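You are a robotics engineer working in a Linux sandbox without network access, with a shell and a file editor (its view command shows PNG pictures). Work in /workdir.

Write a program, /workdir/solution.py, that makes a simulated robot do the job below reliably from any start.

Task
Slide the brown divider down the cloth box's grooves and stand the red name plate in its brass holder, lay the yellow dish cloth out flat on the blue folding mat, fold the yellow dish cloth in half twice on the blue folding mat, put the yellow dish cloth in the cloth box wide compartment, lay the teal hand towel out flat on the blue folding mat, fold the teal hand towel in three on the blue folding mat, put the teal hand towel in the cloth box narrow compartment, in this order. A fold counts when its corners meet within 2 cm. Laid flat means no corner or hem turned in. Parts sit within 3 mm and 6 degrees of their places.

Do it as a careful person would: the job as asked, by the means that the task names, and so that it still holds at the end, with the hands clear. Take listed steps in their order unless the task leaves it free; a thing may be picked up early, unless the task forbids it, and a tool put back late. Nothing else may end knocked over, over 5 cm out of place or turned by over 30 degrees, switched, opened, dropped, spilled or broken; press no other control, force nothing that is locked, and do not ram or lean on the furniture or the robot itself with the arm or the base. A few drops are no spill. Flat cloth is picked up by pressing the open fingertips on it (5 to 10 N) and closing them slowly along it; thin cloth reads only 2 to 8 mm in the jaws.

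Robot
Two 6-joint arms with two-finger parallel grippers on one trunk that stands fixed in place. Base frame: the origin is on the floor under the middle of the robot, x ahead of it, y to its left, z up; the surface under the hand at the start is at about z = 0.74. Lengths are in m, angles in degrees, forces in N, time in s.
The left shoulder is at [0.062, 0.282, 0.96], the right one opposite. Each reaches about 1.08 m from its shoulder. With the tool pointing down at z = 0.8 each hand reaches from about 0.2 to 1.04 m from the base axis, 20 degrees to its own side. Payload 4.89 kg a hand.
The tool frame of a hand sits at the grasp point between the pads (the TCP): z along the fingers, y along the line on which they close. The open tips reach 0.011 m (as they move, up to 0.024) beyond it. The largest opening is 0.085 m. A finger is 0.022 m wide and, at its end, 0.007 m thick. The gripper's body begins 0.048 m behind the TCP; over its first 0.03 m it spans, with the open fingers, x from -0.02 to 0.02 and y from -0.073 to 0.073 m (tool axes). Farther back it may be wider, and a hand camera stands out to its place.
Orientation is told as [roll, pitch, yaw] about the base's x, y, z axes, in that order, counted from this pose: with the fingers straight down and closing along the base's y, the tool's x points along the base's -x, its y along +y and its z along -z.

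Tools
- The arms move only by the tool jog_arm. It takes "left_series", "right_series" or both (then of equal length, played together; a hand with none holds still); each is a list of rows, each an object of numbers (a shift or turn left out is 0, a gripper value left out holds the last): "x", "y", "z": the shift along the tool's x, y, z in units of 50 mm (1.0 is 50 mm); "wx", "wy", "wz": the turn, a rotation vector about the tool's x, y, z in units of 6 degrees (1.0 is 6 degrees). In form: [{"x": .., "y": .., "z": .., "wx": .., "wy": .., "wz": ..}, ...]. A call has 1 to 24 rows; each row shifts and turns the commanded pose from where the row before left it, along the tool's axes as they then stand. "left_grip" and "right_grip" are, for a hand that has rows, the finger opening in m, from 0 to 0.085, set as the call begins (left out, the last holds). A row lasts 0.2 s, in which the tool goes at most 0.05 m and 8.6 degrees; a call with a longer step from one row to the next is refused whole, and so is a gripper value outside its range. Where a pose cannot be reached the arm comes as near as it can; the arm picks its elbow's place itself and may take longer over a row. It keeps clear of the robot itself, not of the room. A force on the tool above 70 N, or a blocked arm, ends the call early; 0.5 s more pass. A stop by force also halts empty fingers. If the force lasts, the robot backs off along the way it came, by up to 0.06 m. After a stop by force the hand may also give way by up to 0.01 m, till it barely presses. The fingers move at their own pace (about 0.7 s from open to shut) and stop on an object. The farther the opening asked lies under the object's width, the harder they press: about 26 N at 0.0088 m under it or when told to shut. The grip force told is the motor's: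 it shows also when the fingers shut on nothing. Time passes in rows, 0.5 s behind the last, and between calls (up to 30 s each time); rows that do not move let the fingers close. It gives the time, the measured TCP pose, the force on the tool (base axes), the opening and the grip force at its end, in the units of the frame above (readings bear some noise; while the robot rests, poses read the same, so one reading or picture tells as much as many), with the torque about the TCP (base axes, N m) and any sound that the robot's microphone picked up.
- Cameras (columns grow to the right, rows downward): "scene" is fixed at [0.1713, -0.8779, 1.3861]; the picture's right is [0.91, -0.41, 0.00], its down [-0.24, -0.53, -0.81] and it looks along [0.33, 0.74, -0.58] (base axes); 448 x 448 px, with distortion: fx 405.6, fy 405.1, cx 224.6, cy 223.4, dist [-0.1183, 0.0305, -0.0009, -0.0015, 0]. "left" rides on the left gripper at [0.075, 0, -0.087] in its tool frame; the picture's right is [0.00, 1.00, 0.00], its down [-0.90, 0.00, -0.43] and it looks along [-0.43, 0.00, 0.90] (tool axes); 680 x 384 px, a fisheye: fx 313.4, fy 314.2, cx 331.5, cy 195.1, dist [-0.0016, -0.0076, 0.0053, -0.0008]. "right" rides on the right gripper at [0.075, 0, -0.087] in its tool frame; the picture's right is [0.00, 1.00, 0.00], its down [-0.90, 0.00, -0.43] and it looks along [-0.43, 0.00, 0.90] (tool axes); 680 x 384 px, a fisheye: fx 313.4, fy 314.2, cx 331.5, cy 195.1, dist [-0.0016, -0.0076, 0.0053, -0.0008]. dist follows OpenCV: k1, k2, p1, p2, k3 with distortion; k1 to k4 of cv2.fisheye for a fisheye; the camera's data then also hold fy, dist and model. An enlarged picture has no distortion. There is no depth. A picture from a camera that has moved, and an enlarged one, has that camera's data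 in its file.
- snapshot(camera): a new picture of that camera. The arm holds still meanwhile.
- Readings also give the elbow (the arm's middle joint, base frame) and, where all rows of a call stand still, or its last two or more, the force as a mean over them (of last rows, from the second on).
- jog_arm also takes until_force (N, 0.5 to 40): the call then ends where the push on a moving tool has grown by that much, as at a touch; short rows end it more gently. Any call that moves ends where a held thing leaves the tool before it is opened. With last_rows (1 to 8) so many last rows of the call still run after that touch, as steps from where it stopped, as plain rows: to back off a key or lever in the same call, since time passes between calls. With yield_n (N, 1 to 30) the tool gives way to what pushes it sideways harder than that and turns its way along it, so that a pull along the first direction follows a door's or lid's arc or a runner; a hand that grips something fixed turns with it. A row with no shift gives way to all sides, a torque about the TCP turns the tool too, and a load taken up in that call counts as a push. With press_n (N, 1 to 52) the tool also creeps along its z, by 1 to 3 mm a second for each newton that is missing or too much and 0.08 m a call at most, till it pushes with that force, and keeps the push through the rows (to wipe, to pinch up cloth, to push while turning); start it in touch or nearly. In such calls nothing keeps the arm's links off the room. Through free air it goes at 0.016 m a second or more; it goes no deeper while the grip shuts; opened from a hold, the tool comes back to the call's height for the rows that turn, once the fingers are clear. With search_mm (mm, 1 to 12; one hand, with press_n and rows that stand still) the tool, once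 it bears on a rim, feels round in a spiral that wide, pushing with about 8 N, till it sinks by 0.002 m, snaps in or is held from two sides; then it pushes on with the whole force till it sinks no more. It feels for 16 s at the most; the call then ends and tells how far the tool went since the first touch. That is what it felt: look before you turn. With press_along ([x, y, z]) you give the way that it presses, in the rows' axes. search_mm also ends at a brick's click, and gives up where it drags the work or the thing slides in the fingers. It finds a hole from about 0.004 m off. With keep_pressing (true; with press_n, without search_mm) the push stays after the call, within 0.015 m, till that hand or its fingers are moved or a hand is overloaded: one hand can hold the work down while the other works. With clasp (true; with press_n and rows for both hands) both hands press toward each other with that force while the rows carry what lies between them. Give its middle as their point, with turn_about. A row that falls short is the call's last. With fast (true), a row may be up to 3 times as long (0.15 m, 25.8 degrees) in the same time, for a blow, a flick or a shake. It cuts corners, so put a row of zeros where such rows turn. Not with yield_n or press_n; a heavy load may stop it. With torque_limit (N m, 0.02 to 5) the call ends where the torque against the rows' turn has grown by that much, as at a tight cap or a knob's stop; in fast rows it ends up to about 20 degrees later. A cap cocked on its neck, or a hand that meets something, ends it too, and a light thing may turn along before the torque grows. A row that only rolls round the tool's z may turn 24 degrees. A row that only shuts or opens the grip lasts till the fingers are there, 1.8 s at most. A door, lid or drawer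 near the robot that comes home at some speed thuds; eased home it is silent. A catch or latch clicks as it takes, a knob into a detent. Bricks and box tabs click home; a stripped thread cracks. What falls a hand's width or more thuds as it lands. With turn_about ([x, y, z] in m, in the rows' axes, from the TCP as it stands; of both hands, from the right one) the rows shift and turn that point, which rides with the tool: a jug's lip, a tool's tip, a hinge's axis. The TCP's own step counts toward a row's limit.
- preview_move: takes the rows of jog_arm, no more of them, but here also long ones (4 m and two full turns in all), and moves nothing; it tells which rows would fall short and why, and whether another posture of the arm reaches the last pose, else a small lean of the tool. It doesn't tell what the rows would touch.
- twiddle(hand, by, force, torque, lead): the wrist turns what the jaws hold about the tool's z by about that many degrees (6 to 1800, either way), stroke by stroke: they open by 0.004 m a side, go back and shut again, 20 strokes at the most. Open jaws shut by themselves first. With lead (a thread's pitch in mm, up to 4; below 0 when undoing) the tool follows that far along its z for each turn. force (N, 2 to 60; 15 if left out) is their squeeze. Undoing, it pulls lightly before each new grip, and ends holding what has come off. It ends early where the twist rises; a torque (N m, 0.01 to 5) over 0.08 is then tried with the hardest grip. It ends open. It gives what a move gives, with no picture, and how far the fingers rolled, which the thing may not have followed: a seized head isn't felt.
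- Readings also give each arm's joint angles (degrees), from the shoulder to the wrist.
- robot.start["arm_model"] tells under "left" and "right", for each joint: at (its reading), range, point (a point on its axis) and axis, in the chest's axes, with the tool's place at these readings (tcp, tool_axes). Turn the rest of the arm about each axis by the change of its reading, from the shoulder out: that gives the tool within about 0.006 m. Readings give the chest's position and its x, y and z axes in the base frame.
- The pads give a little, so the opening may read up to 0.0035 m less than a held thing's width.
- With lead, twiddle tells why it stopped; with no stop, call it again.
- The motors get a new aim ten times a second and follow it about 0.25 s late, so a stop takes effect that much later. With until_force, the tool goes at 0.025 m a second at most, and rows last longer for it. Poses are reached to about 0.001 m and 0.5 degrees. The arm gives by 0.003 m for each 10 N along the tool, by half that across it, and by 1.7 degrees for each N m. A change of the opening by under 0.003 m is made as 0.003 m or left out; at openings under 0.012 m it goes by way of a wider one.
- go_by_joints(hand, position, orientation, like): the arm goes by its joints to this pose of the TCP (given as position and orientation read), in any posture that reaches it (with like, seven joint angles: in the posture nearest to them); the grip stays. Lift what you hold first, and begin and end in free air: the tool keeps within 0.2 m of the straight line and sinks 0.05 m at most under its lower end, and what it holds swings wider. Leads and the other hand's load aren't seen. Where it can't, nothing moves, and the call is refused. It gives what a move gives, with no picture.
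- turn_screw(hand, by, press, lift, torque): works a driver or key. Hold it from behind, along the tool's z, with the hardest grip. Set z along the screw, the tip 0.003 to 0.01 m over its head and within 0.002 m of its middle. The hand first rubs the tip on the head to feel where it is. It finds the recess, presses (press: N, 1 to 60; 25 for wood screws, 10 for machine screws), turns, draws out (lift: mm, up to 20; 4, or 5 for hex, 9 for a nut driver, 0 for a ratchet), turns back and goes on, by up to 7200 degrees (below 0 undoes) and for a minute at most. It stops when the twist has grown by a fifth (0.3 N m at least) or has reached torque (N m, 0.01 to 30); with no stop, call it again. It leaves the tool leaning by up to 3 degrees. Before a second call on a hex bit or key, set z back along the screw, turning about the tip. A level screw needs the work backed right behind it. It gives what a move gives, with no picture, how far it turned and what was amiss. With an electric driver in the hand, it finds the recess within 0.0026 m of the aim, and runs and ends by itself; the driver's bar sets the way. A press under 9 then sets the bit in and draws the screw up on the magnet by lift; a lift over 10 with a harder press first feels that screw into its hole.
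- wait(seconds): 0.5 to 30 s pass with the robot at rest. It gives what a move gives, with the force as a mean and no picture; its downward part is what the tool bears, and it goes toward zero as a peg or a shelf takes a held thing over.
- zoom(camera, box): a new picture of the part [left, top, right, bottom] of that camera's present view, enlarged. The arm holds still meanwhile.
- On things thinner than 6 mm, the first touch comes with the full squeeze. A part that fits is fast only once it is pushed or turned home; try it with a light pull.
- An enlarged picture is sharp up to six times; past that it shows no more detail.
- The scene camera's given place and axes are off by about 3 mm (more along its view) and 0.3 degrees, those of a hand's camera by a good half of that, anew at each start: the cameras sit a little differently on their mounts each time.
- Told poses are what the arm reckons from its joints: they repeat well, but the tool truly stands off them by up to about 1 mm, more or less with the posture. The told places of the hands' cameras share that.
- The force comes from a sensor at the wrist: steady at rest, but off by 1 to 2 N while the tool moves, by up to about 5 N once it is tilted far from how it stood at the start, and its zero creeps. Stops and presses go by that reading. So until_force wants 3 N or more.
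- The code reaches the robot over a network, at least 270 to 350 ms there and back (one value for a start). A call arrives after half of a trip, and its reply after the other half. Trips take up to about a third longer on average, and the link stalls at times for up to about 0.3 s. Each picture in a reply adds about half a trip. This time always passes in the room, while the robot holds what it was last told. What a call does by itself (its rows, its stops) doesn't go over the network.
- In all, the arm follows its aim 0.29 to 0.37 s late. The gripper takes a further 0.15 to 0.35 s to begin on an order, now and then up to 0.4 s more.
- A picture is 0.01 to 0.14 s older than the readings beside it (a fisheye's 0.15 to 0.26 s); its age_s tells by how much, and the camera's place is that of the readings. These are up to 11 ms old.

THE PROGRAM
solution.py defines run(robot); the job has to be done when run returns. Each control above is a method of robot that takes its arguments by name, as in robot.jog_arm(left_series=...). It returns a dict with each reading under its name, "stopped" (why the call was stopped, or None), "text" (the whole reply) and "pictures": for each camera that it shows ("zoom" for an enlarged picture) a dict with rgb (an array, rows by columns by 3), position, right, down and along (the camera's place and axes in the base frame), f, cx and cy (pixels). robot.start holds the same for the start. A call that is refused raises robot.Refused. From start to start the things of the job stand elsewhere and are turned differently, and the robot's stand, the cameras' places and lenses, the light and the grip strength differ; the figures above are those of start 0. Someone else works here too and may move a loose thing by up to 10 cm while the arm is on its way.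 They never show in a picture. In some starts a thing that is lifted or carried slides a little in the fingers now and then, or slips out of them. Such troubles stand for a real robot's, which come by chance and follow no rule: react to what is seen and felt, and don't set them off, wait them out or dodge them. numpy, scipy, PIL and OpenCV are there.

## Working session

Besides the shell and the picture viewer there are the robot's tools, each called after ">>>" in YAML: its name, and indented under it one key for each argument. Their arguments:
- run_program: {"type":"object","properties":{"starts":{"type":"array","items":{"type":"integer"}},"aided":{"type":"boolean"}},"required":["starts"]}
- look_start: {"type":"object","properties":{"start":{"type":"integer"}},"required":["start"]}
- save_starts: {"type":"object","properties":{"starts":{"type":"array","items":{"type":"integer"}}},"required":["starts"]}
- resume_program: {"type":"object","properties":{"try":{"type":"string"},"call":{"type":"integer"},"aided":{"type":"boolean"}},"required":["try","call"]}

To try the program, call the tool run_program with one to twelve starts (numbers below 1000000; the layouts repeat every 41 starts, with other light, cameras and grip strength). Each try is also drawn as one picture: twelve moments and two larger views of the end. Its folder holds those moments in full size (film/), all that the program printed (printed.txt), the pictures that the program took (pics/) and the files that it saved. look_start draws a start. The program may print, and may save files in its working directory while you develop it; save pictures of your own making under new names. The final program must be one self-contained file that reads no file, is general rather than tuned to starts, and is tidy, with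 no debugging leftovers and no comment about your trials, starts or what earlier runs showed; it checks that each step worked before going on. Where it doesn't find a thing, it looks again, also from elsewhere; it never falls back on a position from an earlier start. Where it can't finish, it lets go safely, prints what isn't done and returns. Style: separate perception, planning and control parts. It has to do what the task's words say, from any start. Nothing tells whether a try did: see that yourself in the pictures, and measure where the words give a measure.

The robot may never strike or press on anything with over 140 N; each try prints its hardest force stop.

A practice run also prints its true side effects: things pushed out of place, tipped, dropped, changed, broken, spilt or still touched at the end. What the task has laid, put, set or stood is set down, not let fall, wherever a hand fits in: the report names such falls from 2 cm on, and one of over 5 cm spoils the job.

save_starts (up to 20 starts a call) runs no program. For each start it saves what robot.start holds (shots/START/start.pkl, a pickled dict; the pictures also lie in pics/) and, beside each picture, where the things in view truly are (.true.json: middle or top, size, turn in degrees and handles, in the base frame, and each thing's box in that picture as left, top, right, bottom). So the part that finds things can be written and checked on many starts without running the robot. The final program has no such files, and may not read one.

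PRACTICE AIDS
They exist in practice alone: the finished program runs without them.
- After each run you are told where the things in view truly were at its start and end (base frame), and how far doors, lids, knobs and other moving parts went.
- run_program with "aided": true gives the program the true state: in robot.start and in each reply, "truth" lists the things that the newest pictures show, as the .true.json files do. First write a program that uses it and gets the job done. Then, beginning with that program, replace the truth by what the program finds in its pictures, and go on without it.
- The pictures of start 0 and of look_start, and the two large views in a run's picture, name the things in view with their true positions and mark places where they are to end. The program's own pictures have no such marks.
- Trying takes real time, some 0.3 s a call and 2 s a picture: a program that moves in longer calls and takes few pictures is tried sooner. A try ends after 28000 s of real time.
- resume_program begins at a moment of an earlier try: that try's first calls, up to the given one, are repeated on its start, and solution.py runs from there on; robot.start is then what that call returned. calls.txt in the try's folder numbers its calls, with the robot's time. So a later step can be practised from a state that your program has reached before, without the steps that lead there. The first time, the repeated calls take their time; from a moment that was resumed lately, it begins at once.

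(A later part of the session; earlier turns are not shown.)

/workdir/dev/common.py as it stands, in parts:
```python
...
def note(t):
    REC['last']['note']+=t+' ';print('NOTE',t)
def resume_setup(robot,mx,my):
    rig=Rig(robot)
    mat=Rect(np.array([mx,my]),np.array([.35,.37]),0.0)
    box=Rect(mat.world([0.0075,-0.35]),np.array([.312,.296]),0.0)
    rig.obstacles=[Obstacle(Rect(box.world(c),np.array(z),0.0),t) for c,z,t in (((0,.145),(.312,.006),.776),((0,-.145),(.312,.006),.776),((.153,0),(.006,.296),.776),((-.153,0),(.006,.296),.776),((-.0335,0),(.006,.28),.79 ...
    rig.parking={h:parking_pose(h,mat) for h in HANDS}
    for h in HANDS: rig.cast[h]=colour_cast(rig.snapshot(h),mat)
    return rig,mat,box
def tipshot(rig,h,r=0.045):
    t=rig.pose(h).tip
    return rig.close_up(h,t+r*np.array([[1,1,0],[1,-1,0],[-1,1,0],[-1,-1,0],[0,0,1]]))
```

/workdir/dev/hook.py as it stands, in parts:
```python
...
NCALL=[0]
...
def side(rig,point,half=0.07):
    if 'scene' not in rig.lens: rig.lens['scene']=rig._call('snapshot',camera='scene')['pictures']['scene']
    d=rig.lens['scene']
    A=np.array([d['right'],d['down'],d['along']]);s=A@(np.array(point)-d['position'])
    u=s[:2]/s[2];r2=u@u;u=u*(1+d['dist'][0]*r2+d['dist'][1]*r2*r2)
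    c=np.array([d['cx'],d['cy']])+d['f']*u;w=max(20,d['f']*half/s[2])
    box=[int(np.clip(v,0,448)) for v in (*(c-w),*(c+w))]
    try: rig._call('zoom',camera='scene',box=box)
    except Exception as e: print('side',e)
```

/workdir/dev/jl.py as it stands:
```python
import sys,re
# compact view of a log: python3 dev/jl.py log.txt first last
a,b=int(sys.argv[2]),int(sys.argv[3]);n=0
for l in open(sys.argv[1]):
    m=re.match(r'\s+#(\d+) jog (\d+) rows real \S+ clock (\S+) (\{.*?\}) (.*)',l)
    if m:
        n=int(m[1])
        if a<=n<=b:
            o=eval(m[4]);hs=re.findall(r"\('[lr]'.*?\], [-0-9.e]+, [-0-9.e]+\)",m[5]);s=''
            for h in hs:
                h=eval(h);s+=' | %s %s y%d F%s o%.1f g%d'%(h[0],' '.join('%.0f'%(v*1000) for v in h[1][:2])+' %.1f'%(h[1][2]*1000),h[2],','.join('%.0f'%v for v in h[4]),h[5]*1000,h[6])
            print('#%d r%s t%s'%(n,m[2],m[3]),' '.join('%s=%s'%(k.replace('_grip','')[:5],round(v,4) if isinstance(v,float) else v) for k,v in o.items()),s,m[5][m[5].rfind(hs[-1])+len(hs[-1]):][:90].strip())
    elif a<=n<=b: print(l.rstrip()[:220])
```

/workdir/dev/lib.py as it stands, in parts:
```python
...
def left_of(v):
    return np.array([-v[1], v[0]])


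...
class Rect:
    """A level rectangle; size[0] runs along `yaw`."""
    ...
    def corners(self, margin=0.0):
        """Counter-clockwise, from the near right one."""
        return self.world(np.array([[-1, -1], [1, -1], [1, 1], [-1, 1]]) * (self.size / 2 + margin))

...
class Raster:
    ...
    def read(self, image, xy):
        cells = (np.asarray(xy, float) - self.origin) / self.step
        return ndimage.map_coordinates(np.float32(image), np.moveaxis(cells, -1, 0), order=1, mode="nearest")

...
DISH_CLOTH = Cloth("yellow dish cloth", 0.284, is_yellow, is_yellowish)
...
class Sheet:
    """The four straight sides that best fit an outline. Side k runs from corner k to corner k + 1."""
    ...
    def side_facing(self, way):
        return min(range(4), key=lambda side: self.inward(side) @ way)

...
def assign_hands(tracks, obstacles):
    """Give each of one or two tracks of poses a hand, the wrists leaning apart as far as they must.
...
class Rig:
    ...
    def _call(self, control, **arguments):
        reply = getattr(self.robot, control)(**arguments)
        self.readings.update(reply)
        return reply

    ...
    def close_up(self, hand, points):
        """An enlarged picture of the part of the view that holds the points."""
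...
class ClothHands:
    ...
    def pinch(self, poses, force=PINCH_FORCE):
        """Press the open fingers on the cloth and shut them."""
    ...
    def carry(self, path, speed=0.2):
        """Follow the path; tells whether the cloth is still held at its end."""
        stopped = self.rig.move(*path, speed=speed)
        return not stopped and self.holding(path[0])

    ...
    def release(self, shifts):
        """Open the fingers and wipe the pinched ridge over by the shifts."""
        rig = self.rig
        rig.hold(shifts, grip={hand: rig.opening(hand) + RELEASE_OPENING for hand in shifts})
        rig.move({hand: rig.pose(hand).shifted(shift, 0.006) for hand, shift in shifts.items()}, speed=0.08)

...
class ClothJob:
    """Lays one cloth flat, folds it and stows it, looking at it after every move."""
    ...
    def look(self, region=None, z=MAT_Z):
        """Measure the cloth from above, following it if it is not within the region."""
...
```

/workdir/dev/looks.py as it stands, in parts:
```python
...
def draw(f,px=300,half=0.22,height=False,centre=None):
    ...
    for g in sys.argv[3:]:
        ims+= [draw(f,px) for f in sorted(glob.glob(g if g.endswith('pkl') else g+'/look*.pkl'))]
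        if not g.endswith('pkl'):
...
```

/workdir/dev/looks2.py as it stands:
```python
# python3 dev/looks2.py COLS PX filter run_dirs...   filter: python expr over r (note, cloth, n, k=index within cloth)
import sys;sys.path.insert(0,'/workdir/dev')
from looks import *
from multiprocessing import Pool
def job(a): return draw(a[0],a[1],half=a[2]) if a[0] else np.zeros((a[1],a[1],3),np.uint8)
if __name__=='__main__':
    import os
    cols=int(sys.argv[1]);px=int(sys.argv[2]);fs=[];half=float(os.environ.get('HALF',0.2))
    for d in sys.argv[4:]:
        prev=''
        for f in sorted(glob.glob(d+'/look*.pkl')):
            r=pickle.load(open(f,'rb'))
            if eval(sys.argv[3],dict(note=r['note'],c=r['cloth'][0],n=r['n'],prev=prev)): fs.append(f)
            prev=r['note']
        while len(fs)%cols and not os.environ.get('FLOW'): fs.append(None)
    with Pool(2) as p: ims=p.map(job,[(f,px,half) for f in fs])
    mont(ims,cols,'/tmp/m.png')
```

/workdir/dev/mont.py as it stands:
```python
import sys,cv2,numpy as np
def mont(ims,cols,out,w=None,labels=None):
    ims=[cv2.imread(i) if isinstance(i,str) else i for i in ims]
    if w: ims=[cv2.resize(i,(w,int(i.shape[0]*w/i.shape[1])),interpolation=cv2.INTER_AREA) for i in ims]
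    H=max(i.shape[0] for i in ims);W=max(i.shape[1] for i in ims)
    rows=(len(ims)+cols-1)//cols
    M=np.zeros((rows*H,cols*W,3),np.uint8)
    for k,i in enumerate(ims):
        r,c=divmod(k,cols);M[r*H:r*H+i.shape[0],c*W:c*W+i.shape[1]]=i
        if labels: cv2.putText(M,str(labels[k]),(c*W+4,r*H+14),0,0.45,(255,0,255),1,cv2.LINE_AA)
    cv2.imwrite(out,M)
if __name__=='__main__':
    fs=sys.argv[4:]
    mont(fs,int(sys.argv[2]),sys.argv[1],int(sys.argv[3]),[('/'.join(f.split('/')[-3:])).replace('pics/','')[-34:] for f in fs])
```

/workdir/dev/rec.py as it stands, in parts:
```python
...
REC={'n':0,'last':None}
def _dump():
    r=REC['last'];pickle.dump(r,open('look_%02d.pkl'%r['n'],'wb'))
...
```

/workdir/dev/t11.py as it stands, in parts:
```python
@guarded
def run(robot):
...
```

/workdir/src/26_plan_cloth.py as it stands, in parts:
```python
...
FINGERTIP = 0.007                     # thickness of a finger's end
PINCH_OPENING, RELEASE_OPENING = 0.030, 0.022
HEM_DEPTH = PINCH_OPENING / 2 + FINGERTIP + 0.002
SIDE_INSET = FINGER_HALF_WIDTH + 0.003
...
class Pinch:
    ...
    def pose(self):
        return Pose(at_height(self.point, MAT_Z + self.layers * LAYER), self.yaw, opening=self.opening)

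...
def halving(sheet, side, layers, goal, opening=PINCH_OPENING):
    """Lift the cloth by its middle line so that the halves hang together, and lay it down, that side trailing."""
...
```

>>> resume_program:
  try: "runs/020_start17"
  call: 42
  aided: true

```text
start 17: the program ran to its end; ended at 298 s after 110 calls; force stops 0; side effects: linen fukin is still touched; picture: runs/022_start17/film.png
truly, at the start (base frame, m): brown divider middle [0.89, -0.248, 0.768], turned -91.0 degrees; red name plate middle [0.95, -0.248, 0.781], turned -91.0 degrees; yellow dish cloth middle [0.609, 0.177, 0.758], its own corners [[0.587, 0.185, 0.741], [0.597, 0.119, 0.741], [0.644, 0.171, 0.741], [0.604, 0.275, 0.742]], 25% lying open; blue folding mat top [0.67, -0.13, 0.742], turned -90.0 degrees; cloth box wide compartment top [0.737, -0.48, 0.746], turned -90.0 degrees; teal hand towel middle [0.86, 0.166, 0.755], its own corners [[0.894, 0.255, 0.765], [0.931, 0.177, 0.741], [0.938, 0.064, 0.741], [0.764, 0.152, 0.741]], 38% lying open; cloth box narrow compartment top [0.583, -0.48, 0.746], turned -90.0 degrees; cloth box middle [0.685, -0.48, 0.758], turned -90.0 degrees
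truly, at the end (base frame, m): brown divider middle [0.89, -0.248, 0.768], turned -91.0 degrees; red name plate middle [0.95, -0.248, 0.781], turned -91.0 degrees; yellow dish cloth middle [0.674, -0.129, 0.75], its own corners [[0.736, 0.031, 0.743], [0.629, -0.019, 0.751], [0.609, -0.279, 0.749], [0.78, -0.247, 0.758]], 52% lying open; blue folding mat top [0.67, -0.13, 0.742], turned -90.0 degrees; cloth box wide compartment top [0.737, -0.48, 0.746], turned -90.0 degrees; teal hand towel middle [0.86, 0.166, 0.755], its own corners [[0.894, 0.255, 0.765], [0.931, 0.177, 0.741], [0.938, 0.064, 0.741], [0.764, 0.152, 0.741]], 38% lying open; cloth box narrow compartment top [0.583, -0.48, 0.746], turned -90.0 degrees; cloth box middle [0.685, -0.48, 0.758], turned -90.0 degrees; slotted rest middle [0.92, -0.248, 0.749], turned -91.0 degrees
```

```bash
cd /workdir; d=$(ls -d runs/022*); grep -E "TRIAL|Error" $d/log.txt; ls $d/pics | grep zoom | grep png | wc -l; python3 dev/mont.py /tmp/m.png 6 300 $d/pics/*zoom*.png
```

```text
TRIAL ridge x 0.12 w 0.036 pre 0.0 tq [0.15, 0.01] [2.9 0. ]
TRIAL ridge x 0.127 w 0.036 pre 0.0 tq [0.12, 0.1] [6.5 2.3]
TRIAL ridge x 0.134 w 0.036 pre 0.0 tq [0.05, 0.05] [3.6 2.3]
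TRIAL ridge x 0.12 w 0.043 pre 0.0 tq [0.04, 0.04] [9.6 4.4]
TRIAL ridge x 0.127 w 0.043 pre 0.0 tq [0.03, 0.05] [2.9 2.9]
TRIAL ridge x 0.134 w 0.043 pre 0.0 tq [0.04, 0.13] [3.1 5.7]
TRIAL ridge x 0.12 w 0.05 pre 0.0 tq [0.16, 0.17] [4.4 4.4]
TRIAL ridge x 0.127 w 0.05 pre 0.0 tq [0.2, 0.21] [2.3 3.6]
TRIAL ridge x 0.134 w 0.05 pre 0.0 tq [0.08, 0.2] [6.8 5.2]
TRIAL hemridge x 0.028999999999999998 w 0.04 pre 0.0 tq [-0.09, 0.1] [2.1 3.1]
TRIAL hemridge x 0.034 w 0.05 pre 0.0 tq [-0.16, 0.14] [3.1 2.3]
TRIAL edge x 0.0085 w 0.033 pre 0.0 tq [-0.14, -0.14] [0.  2.3]
TRIAL edge x 0.0085 w 0.033 pre 0.0165 tq [-0.07, -0.13] [2.3 3.6]
TRIAL edge x 0.012 w 0.04 pre 0.0 tq [0.01, -0.16] [2.9 2.3]
TRIAL edge x 0.012 w 0.04 pre 0.02 tq [-0.05, -0.1] [8.3 4.4]
TRIAL edge x 0.016 w 0.048 pre 0.0 tq [0.3, 0.07] [ 3.6 10.4]
TRIAL edge x 0.016 w 0.048 pre 0.024 tq [0.1, -0.14] [5.2 3.6]
23
```

View /tmp/m.png

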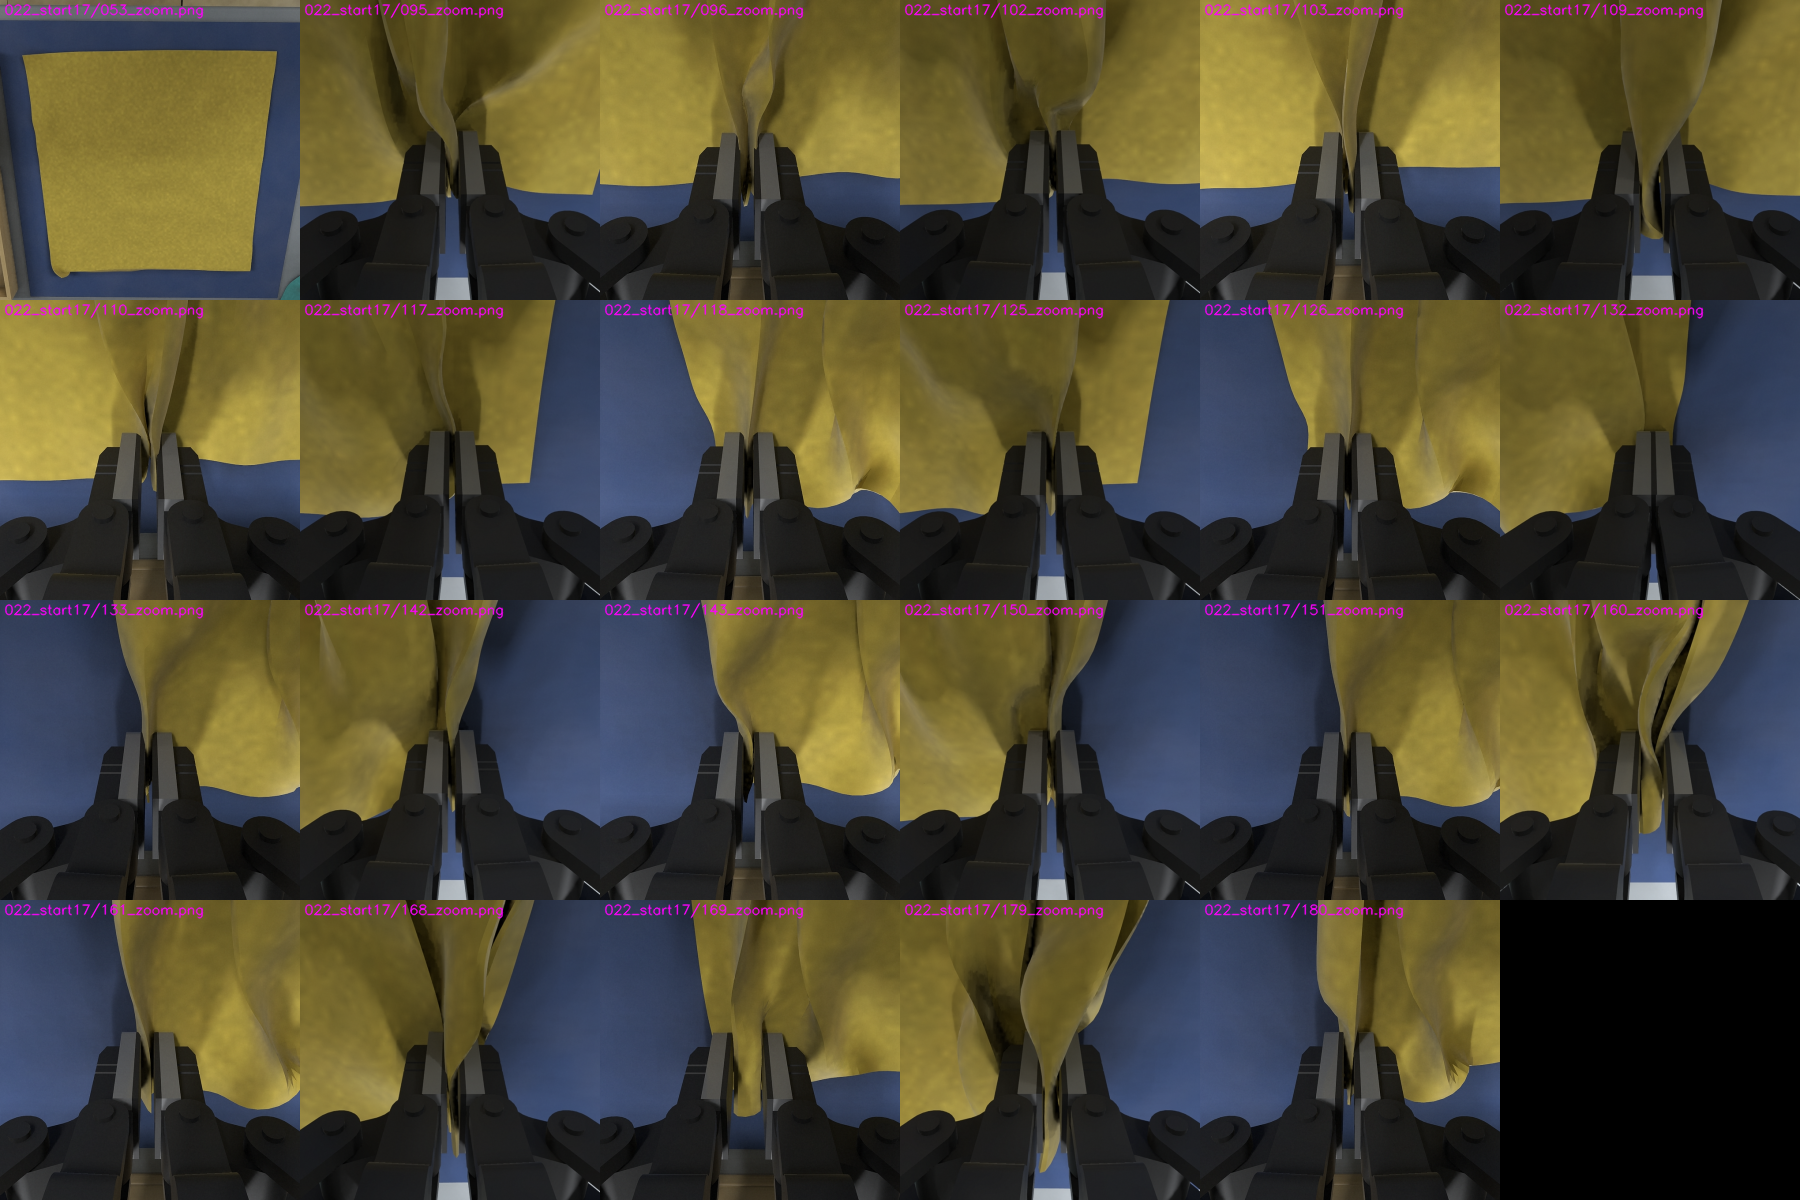

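```bash
cd /workdir && python3 dev/looks2.py 10 190 "c=='t'" runs/021_start{0,1,3,5,11,13,14}; python3 dev/jl.py runs/021_start5/log.txt 120 140 | cut -c1-170 | grep -v LOOK
```

```text
#121 r15 t262.8 right=0.03 left=0.03  | l 565 -3 748.7 y0 F-0,-0,0 o30.0 g0 | r 776 -0 748.4 y0 F0,-0,0 o30.0 g0 
#122 r5 t264.8 press=7.0  | l 564 -3 744.6 y0 F-1,0,6 o29.5 g0 | r 776 -0 743.4 y0 F-2,-1,8 o30.0 g0 
#123 r2 t270.9 right=0.0 left=0.0 press=7.0  | l 565 -2 744.7 y0 F-1,1,6 o3.1 g6 | r 777 0 744.1 y0 F0,-2,6 o3.6 g4 
#124 r17 t276.2   | l 565 -48 750.1 y0 F1,-2,0 o2.4 g5 | r 776 -49 750.1 y0 F-0,-0,0 o2.4 g29 
#125 r1 t278.0 right=0.0244 left=0.0244  | l 565 -47 750.5 y0 F1,-0,2 o24.5 g0 | r 777 -49 750.5 y0 F-0,0,2 o24.0 g0 
#126 r2 t280.3   | l 565 -79 755.7 y0 F2,-1,-0 o24.5 g0 | r 777 -78 756.1 y0 F-0,0,0 o24.5 g0 
ACT handle 2 True
#127 r13 t284.0   | l 470 316 1002.2 y0 F-0,-0,-1 o24.5 g0 | r 712 -13 1068.7 y0 F-0,1,0 o24.5 g0 
#130 r2 t286.6   | r 692 -102 1073.7 y0 F-0,1,0 o24.5 g0 
#132 r3 t288.7   | r 644 -21 1083.4 y0 F-0,-0,0 o24.5 g0 
NOTE fold2 F7 o30
#134 r16 t294.0 left=0.03 right=0.03  | l 669 63 748.7 y-91 F-0,1,0 o30.5 g0 | r 668 -41 750.1 y88 F0,-2,2 o30.5 g0 Traceback (most recent call last):
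  File "/workdir/dev/jl.py", line 9, in <module>
    o=eval(m[4]);hs=re.findall(r"\('[lr]'.*?\], [-0-9.e]+, [-0-9.e]+\)",m[5]);s=''
  File "<string>", line 1, in <module>
NameError: name 'np' is not defined. Did you mean: 'n'?
```

View /tmp/m.png

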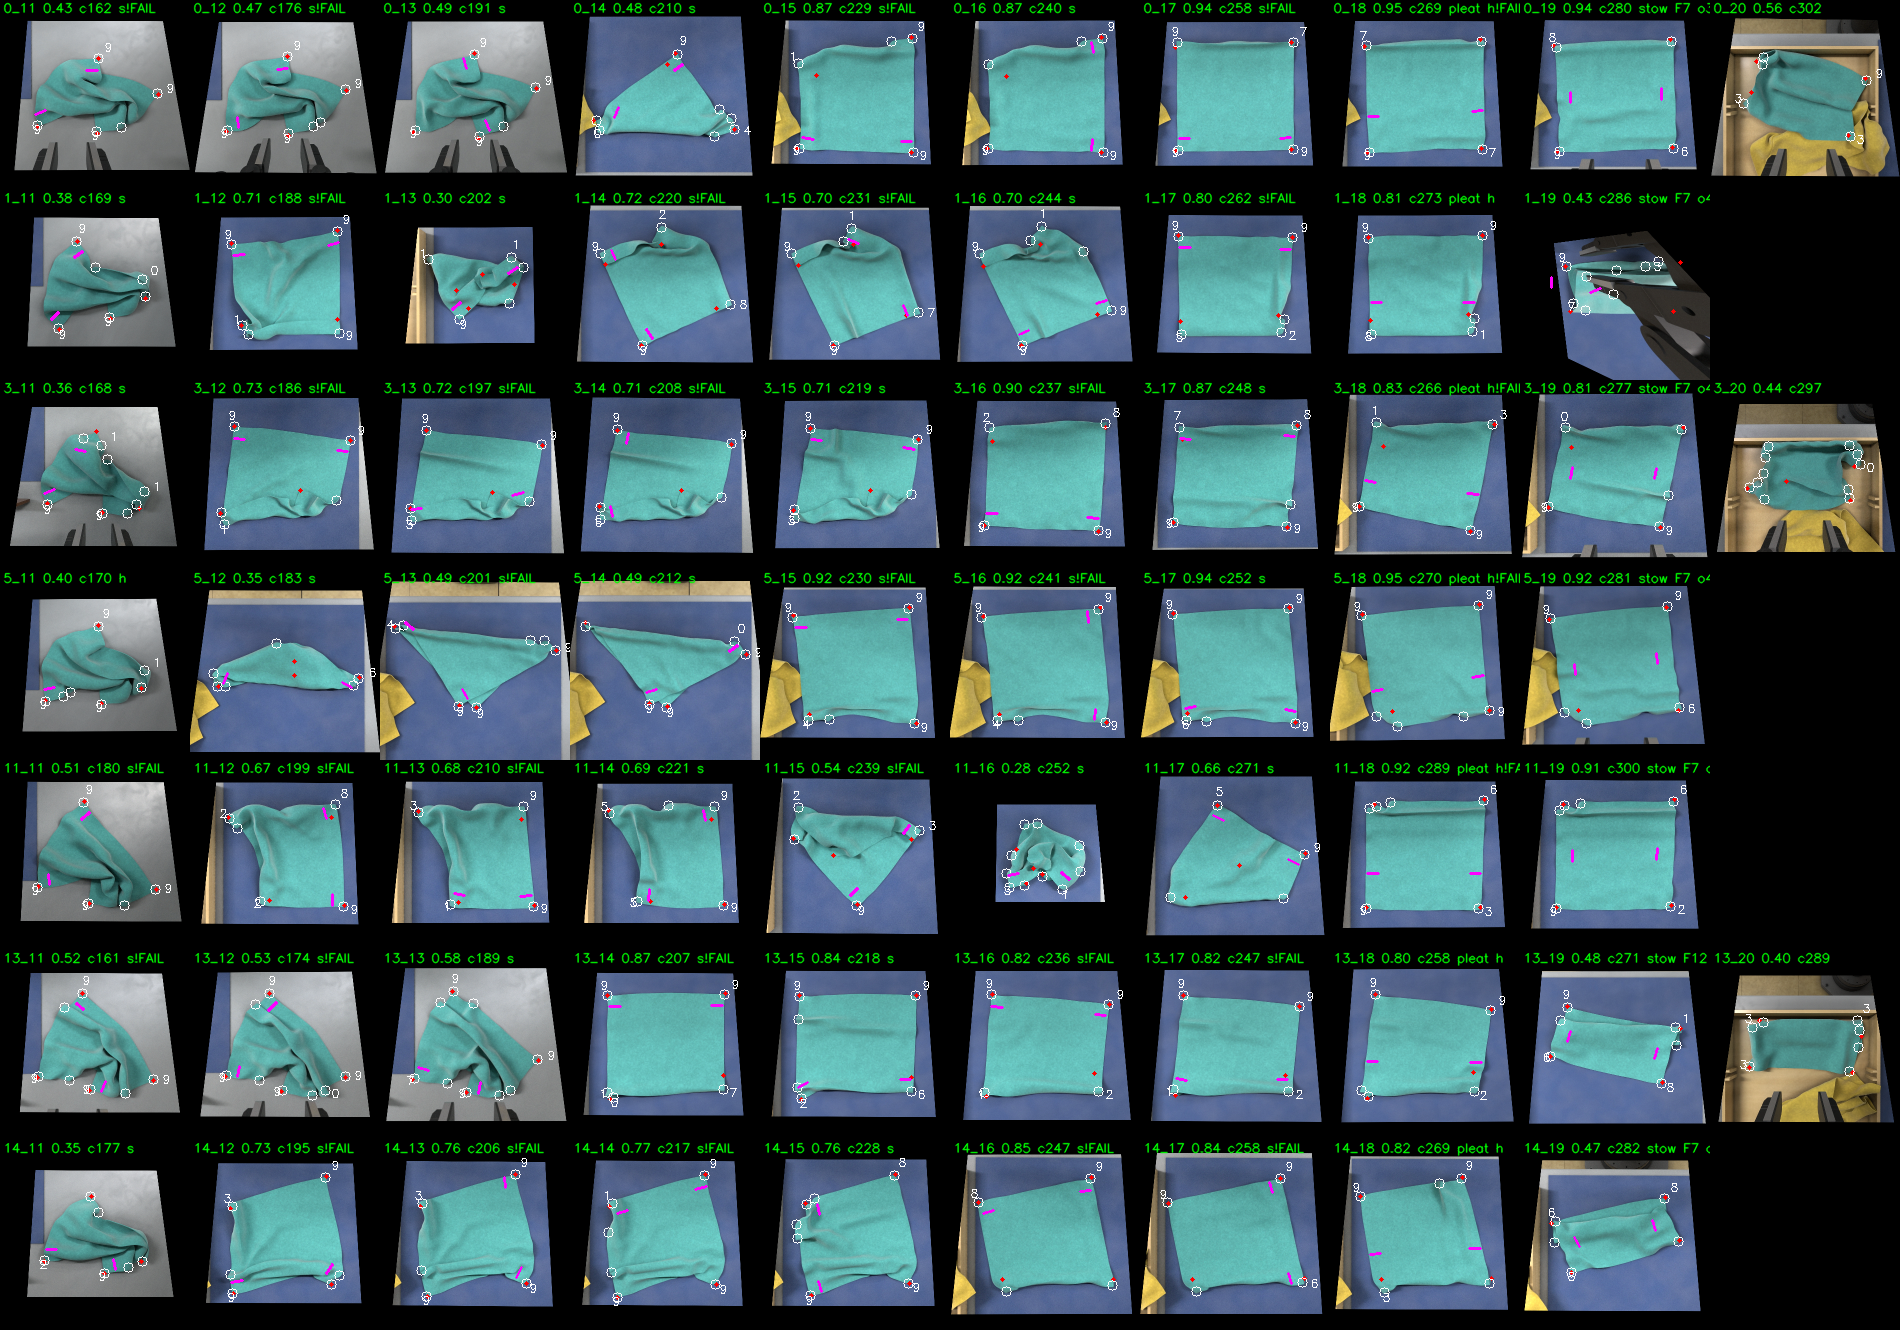

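```bash
cd /workdir && sed -i 's/^import sys,re$/import sys,re,numpy as np/' dev/jl.py && python3 dev/jl.py runs/021_start1/log.txt 277 286 | cut -c1-330; sed -i 's/^PINCH_OPENING, RELEASE_OPENING = 0.030, 0.022/PINCH_OPENING, RELEASE_OPENING = 0.048, 0.022/; s/^SIDE_INSET = .*/SIDE_INSET = 0.028/; s/^HEM_DEPTH = .*/HEM_DEPTH = 0.040/' src/26_plan_cloth.py
cat > dev/t12.py <<'E'
def staged(J,pinches,tracks,way,at=(1,),speed=0.15,half=0.13):
    rig=J.rig;H=J.hands
    REC['last']['pinches']+=[(p.point,left_of(p.across)) for p in pinches];_dump()
    path=assign_hands(tracks,rig.obstacles)
    mid=lambda:np.mean([rig.pose(h).tip for h in path[0]],axis=0)*[1,1,0.5]+[0,0,0.37]
    ok=H.pinch(path[0],J.force);side(rig,mid(),half)
    if not ok: return False
    last=1
    for k in list(at)+[len(path)-1]:
        H.carry(path[last:k+1],speed);last=k+1;side(rig,mid(),half)
    H.release(dict.fromkeys(path[0],0.03*way))
    return True
@guarded
def run(robot):
    global SIDE_INSET
    rig,mat,box=resume_setup(robot,0.67,-0.13)
    J=ClothJob(rig,mat,DISH_CLOTH)
    near=lambda: J.look(Rect(J.site.centre,np.array([.3,.3]),0.0).corners(0.02))
    near()
    sheet=Sheet(J.shape.outline);note('fold1')
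    staged(J,*halving(sheet,sheet.side_facing([0,1]),1,J.site),at=(2,4),half=0.17);near()
    sheet=Sheet(J.shape.outline);note('fold2');SIDE_INSET=0.018
    staged(J,*halving(sheet,sheet.side_facing([-1,0]),2,J.site,0.06),at=(2,4),half=0.17);near()
E
cat > dev/show.sh <<'E'
#!/bin/bash
# montage of the newest resume run: looks + zooms not belonging to looks
cd /workdir; d=$(ls -d runs/* | sort | tail -1); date; echo $d
grep -E "LOOK|TRIAL|NOTE|Error|FAILED" $d/log.txt | cut -c1-220
python3 - $d ${1:-6} ${2:-300} ${3:-0.18} <<'P'
import sys,glob,json;sys.path.insert(0,'dev')
from looks import *
d=sys.argv[1];px=int(sys.argv[3])
ims=[draw(f,px,float(sys.argv[4])) for f in sorted(glob.glob(d+'/look*.pkl'))]
for f in sorted(glob.glob(d+'/shot*.jpg')):
    im=cv2.resize(cv2.imread(f),(px,px),interpolation=cv2.INTER_AREA);cv2.putText(im,f.split('shot')[1][:-4],(3,12),0,0.45,(0,255,0),1);ims.append(im)
mont(ims,int(sys.argv[2]),'/tmp/m.png')
P
E
chmod +x dev/show.sh; python3 - <<'E'
p='/workdir/dev/hook.py';s=open(p).read()
s=s.replace("    try: rig._call('zoom',camera='scene',box=box)","    try: keep(rig._call('zoom',camera='scene',box=box)['pictures']['zoom'])")
s+='''def keep(d):
    im=np.asarray(d['rgb']).astype(np.float32);im=np.clip(im*(215/np.percentile(im,99)),0,255).astype(np.uint8)
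    cv2.imwrite('shot%03d.jpg'%NCALL[0],im[:,:,::-1])
'''
open(p,'w').write(s)
p='/workdir/dev/common.py';s=open(p).read()
s=s.replace("    return rig.close_up(h,t+r*np.array([[1,1,0],[1,-1,0],[-1,1,0],[-1,-1,0],[0,0,1]]))","    keep(rig.close_up(h,t+r*np.array([[1,1,0],[1,-1,0],[-1,1,0],[-1,-1,0],[0,0,1]])).data)")
t=open('/workdir/dev/t12.py').read();a=t.index('@guarded');s+=t[:a];open('/workdir/dev/t12.py','w').write(t[a:])
open(p,'w').write(s)
E
cat > dev/b.sh <<'E'
#!/bin/bash
cd /workdir; dev/build.sh dev/hook.py dev/rec.py dev/common.py "$@"
E
chmod +x dev/b.sh; dev/b.sh dev/t12.py
```

```text
#277 r12 t613.9   | l 432 -28 752.7 y-90 F1,-6,2 o1.9 g34 | r 433 -246 753.6 y90 F0,7,5 o2.4 g14 
#278 r1 t617.1 right=0.0244 left=0.0239  | l 432 -29 754.1 y-90 F0,2,-0 o24.0 g0 | r 432 -244 756.2 y90 F1,-0,-0 o24.0 g0 
#279 r2 t618.5   | l 403 -27 757.3 y-90 F0,2,0 o24.0 g0 | r 404 -248 757.8 y90 F1,-0,-0 o24.0 g0 
ACT handle 2 True
#280 r16 t619.8   | l 403 -26 803.8 y-90 F0,1,-0 o24.0 g0 | r 404 -248 783.1 y90 F1,-0,-0 o24.3 g0 
#283 r14 t624.6   | r 550 -238 1070.3 y0 F-0,1,-1 o24.3 g0 
#285 r3 t626.8   | r 502 -158 1079.7 y0 F-0,1,-1 o24.3 g0 
LOOK 19 t call 286 area 0.144 len [100.   6. 191.  94.] cd [-2.  0. -1. -1.] sd [13.  0. 16.  1.] ([[0.524, -0.037, 0.743], [0.421, -0.022, 0.746], [0.43, -0.264, 0.743], [0.525, -0.253, 0.743]], 0.43, 0.77)
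NOTE stow F7 o45
Traceback (most recent call last):
  File "solution.py", line 1134, in run
    try: f(robot)
         ~^^^^^^^
  File "solution.py", line 1240, in run
    rig.travel({h:p.shifted(z=0.005) for h,p in path[0].items()},grip=op)
                                                ~~~~^^^
TypeError: 'NoneType' object is not subscriptable

built
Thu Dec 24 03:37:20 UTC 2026
```

>>> resume_program:
  try: "runs/020_start17"
  call: 42
  aided: true

```text
start 17: the program ran to its end; ended at 159 s after 49 calls; force stops 0; side effects: none; picture: runs/023_start17/film.png
truly, at the start (base frame, m): brown divider middle [0.89, -0.248, 0.768], turned -91.0 degrees; red name plate middle [0.95, -0.248, 0.781], turned -91.0 degrees; yellow dish cloth middle [0.609, 0.177, 0.758], its own corners [[0.587, 0.185, 0.741], [0.597, 0.119, 0.741], [0.644, 0.171, 0.741], [0.604, 0.275, 0.742]], 25% lying open; blue folding mat top [0.67, -0.13, 0.742], turned -90.0 degrees; cloth box wide compartment top [0.737, -0.48, 0.746], turned -90.0 degrees; teal hand towel middle [0.86, 0.166, 0.755], its own corners [[0.894, 0.255, 0.765], [0.931, 0.177, 0.741], [0.938, 0.064, 0.741], [0.764, 0.152, 0.741]], 38% lying open; cloth box narrow compartment top [0.583, -0.48, 0.746], turned -90.0 degrees; cloth box middle [0.685, -0.48, 0.758], turned -90.0 degrees
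truly, at the end (base frame, m): brown divider middle [0.89, -0.248, 0.768], turned -91.0 degrees; red name plate middle [0.95, -0.248, 0.781], turned -91.0 degrees; yellow dish cloth middle [0.653, -0.173, 0.755], its own corners [[0.6, -0.076, 0.751], [0.6, -0.103, 0.752], [0.575, -0.16, 0.743], [0.639, -0.194, 0.743]], 29% lying open; blue folding mat top [0.67, -0.13, 0.742], turned -90.0 degrees; cloth box wide compartment top [0.737, -0.48, 0.746], turned -90.0 degrees; teal hand towel middle [0.86, 0.166, 0.755], its own corners [[0.894, 0.255, 0.765], [0.931, 0.177, 0.741], [0.938, 0.064, 0.741], [0.764, 0.152, 0.741]], 38% lying open; cloth box narrow compartment top [0.583, -0.48, 0.746], turned -90.0 degrees
```

```bash
cd /workdir && dev/show.sh 4 400
```

```text
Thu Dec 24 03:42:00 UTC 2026
runs/023_start17
LOOK 0 y call 9 area 0.970 len [275. 284. 272. 287.] cd [ 3.  4. -1.  2.] sd [1. 2. 1. 1.] ([[0.784, 0.005, 0.743], [0.523, 0.002, 0.743], [0.529, -0.286, 0.749], [0.803, -0.261, 0.762]], 0.97, 0.762)
NOTE fold1
LOOK 1 y call 29 area 0.501 len [285. 140. 286. 143.] cd [1. 7. 5. 1.] sd [1. 4. 1. 0.] ([[0.822, -0.069, 0.743], [0.538, -0.067, 0.746], [0.545, -0.067, 0.743], [0.828, -0.103, 0.743]], 0.51, 0.765)
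NOTE fold2
LOOK 2 y call 49 area 0.271 len [159. 140. 128. 174.] cd [16. 18. -0. 17.] sd [ 5. 11.  5. 15.] ([[0.6, -0.076, 0.751], [0.6, -0.103, 0.752], [0.575, -0.16, 0.743], [0.639, -0.194, 0.743]], 0.29, 0.784)
```

View /tmp/m.png

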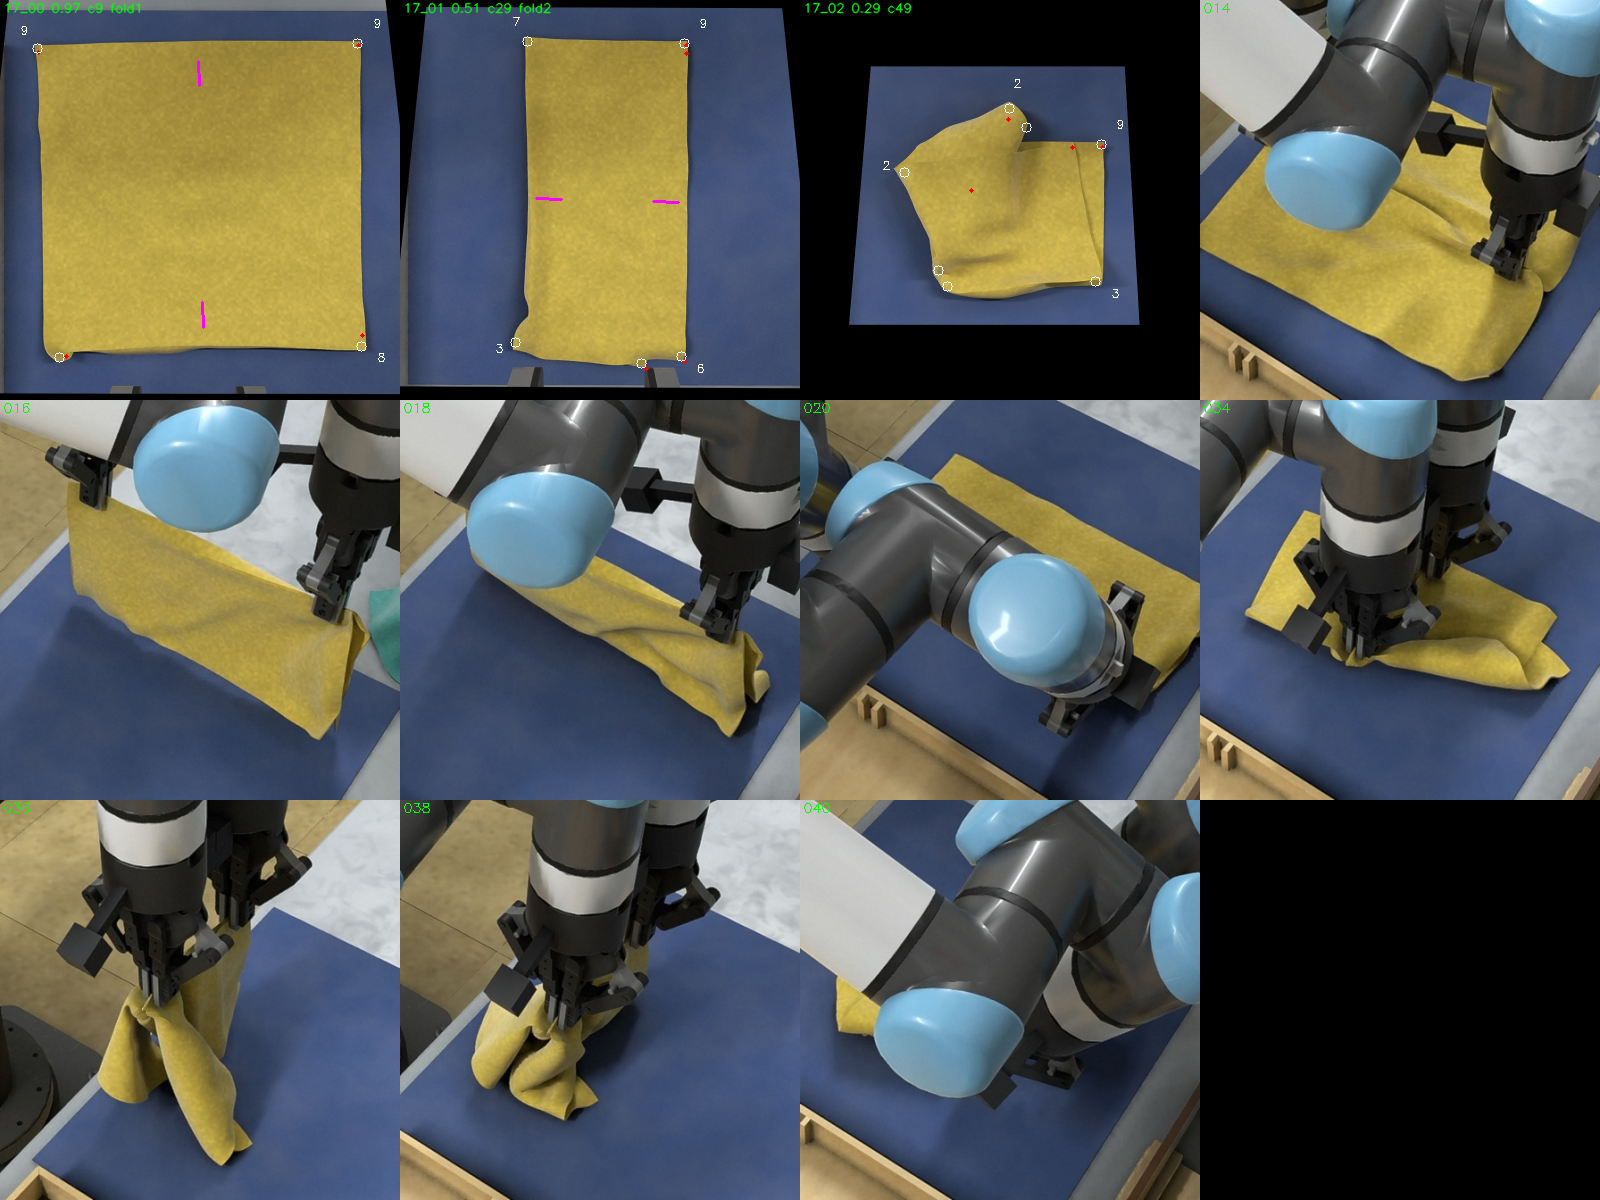

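```bash
cd /workdir && grep -E "^  #280 " runs/021_start1/log.txt | cut -c1-600; grep -E "^ *280" runs/021_start1/calls.txt | cut -c1-300; python3 dev/jl.py runs/023_start17/log.txt 10 43 | cut -c1-200 | grep -v LOOK; cat runs/021_*/log.txt | grep -oE "stopped in row.{0,110}" | sed -E 's/row [0-9]+//; s/(left|right) hand//' | sort | uniq -c | sort -rn | head; grep -c . runs/023_start17/calls.txt; sed -n '70,72p' runs/023_start17/calls.txt | cut -c1-100
```

```text
  #280 jog 16 rows real 1.6 clock 619.8 {} ('l', [0.4027, -0.0262, 0.8038], -90.2, [-29.9, 0.3], [0.2, 1.2, -0.4], 0.024, 0.1) ('r', [0.4037, -0.2481, 0.7831], 90.3, [-30.2, 0.2], [0.6, -0.1, -0.3], 0.0243, 0.0)  
280 619.8 s jog_arm
#10 r11 t91.5 right=0.048 left=0.048  | l 549 -141 748.3 y0 F1,-1,1 o48.1 g0 | r 766 -138 748.0 y0 F1,-0,0 o48.4 g0 
#11 r5 t93.5 press=7.0  | l 550 -142 740.6 y0 F-1,1,10 o48.9 g1 | r 766 -138 740.0 y0 F-3,-1,10 o48.9 g1 
#12 r2 t99.7 right=0.0 left=0.0 press=7.0  | l 550 -142 743.3 y0 F0,-1,8 o3.1 g3 | r 767 -137 743.1 y1 F-2,-1,8 o2.3 g33 
#15 r10 t103.7   | l 561 -26 883.5 y0 F0,-0,0 o2.1 g32 | r 779 -28 882.1 y0 F-0,-0,0 o2.3 g32 
#17 r3 t105.8   | l 560 -82 840.6 y0 F0,0,0 o2.1 g33 | r 779 -82 841.4 y0 F-1,-0,-0 o2.3 g32 
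#19 r6 t108.6   | l 562 -196 752.6 y0 F0,0,-0 o2.1 g32 | r 778 -195 753.3 y0 F-1,-0,1 o2.3 g32 
#21 r1 t110.9 right=0.0243 left=0.0241  | l 562 -196 752.4 y0 F-0,0,0 o23.9 g0 | r 779 -195 752.9 y0 F-1,0,0 o24.4 g0 
#22 r2 t112.5   | l 560 -216 756.7 y0 F-1,-0,0 o23.9 g0 | r 779 -226 759.2 y0 F-1,0,0 o24.4 g0 
#23 r13 t116.2   | l 469 170 999.4 y0 F0,-1,-0 o23.9 g0 | r 721 -147 1066.9 y0 F0,-1,-1 o24.4 g0 
#26 r3 t118.9   | r 703 -237 1071.5 y0 F0,-0,-0 o24.4 g0 
#28 r3 t121.0   | r 656 -158 1079.3 y0 F-0,-0,-0 o24.4 g0 
NOTE fold2
#30 r16 t126.5 left=0.06 right=0.06  | l 679 -85 750.1 y-91 F0,1,1 o60.1 g0 | r 675 -190 750.1 y88 F1,-2,0 o60.3 g0 
#31 r5 t128.5 press=7.0  | l 679 -85 740.2 y-91 F0,0,2 o60.1 g0 | r 675 -191 741.8 y88 F-0,-1,1 o60.3 g0 
#32 r3 t130.1 press=7.0  | l 679 -85 739.5 y-91 F-0,1,6 o60.3 g1 | r 675 -191 738.8 y88 F-0,-1,5 o60.3 g0 
#33 r2 t136.4 left=0.0 right=0.0 press=7.0  | l 680 -86 744.8 y-91 F2,1,7 o4.7 g3 | r 675 -189 744.0 y88 F1,1,6 o2.3 g32 
#35 r11 t140.2   | l 548 -96 875.4 y-90 F3,2,0 o3.1 g32 | r 548 -201 876.4 y89 F-1,-3,-0 o2.3 g32 
#37 r3 t142.3   | l 603 -95 835.6 y-89 F1,3,-1 o3.1 g32 | r 604 -201 835.0 y90 F-2,-4,3 o2.3 g32 
#39 r6 t145.1   | l 711 -95 751.8 y-89 F0,-2,2 o3.1 g32 | r 711 -200 752.1 y89 F-0,2,0 o2.3 g32 
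#41 r1 t147.8 left=0.0251 right=0.0243  | l 712 -95 752.9 y-89 F-0,0,1 o25.2 g0 | r 712 -202 751.9 y89 F0,-0,0 o24.4 g0 
#42 r2 t149.5   | l 727 -94 755.6 y-89 F1,-0,1 o25.2 g0 | r 742 -202 758.4 y89 F0,-0,-0 o24.4 g0 
#43 r16 t153.8   | l 470 171 999.4 y0 F0,1,-0 o25.2 g0 | r 724 -148 1067.6 y0 F0,0,-1 o24.4 g0 
     15 stopped in  (): the held thing left the tool; the commanded pose is now the measured one 
91
70 121.0 s jog_arm
71 121.3 s zoom
72 126.5 s jog_arm
```

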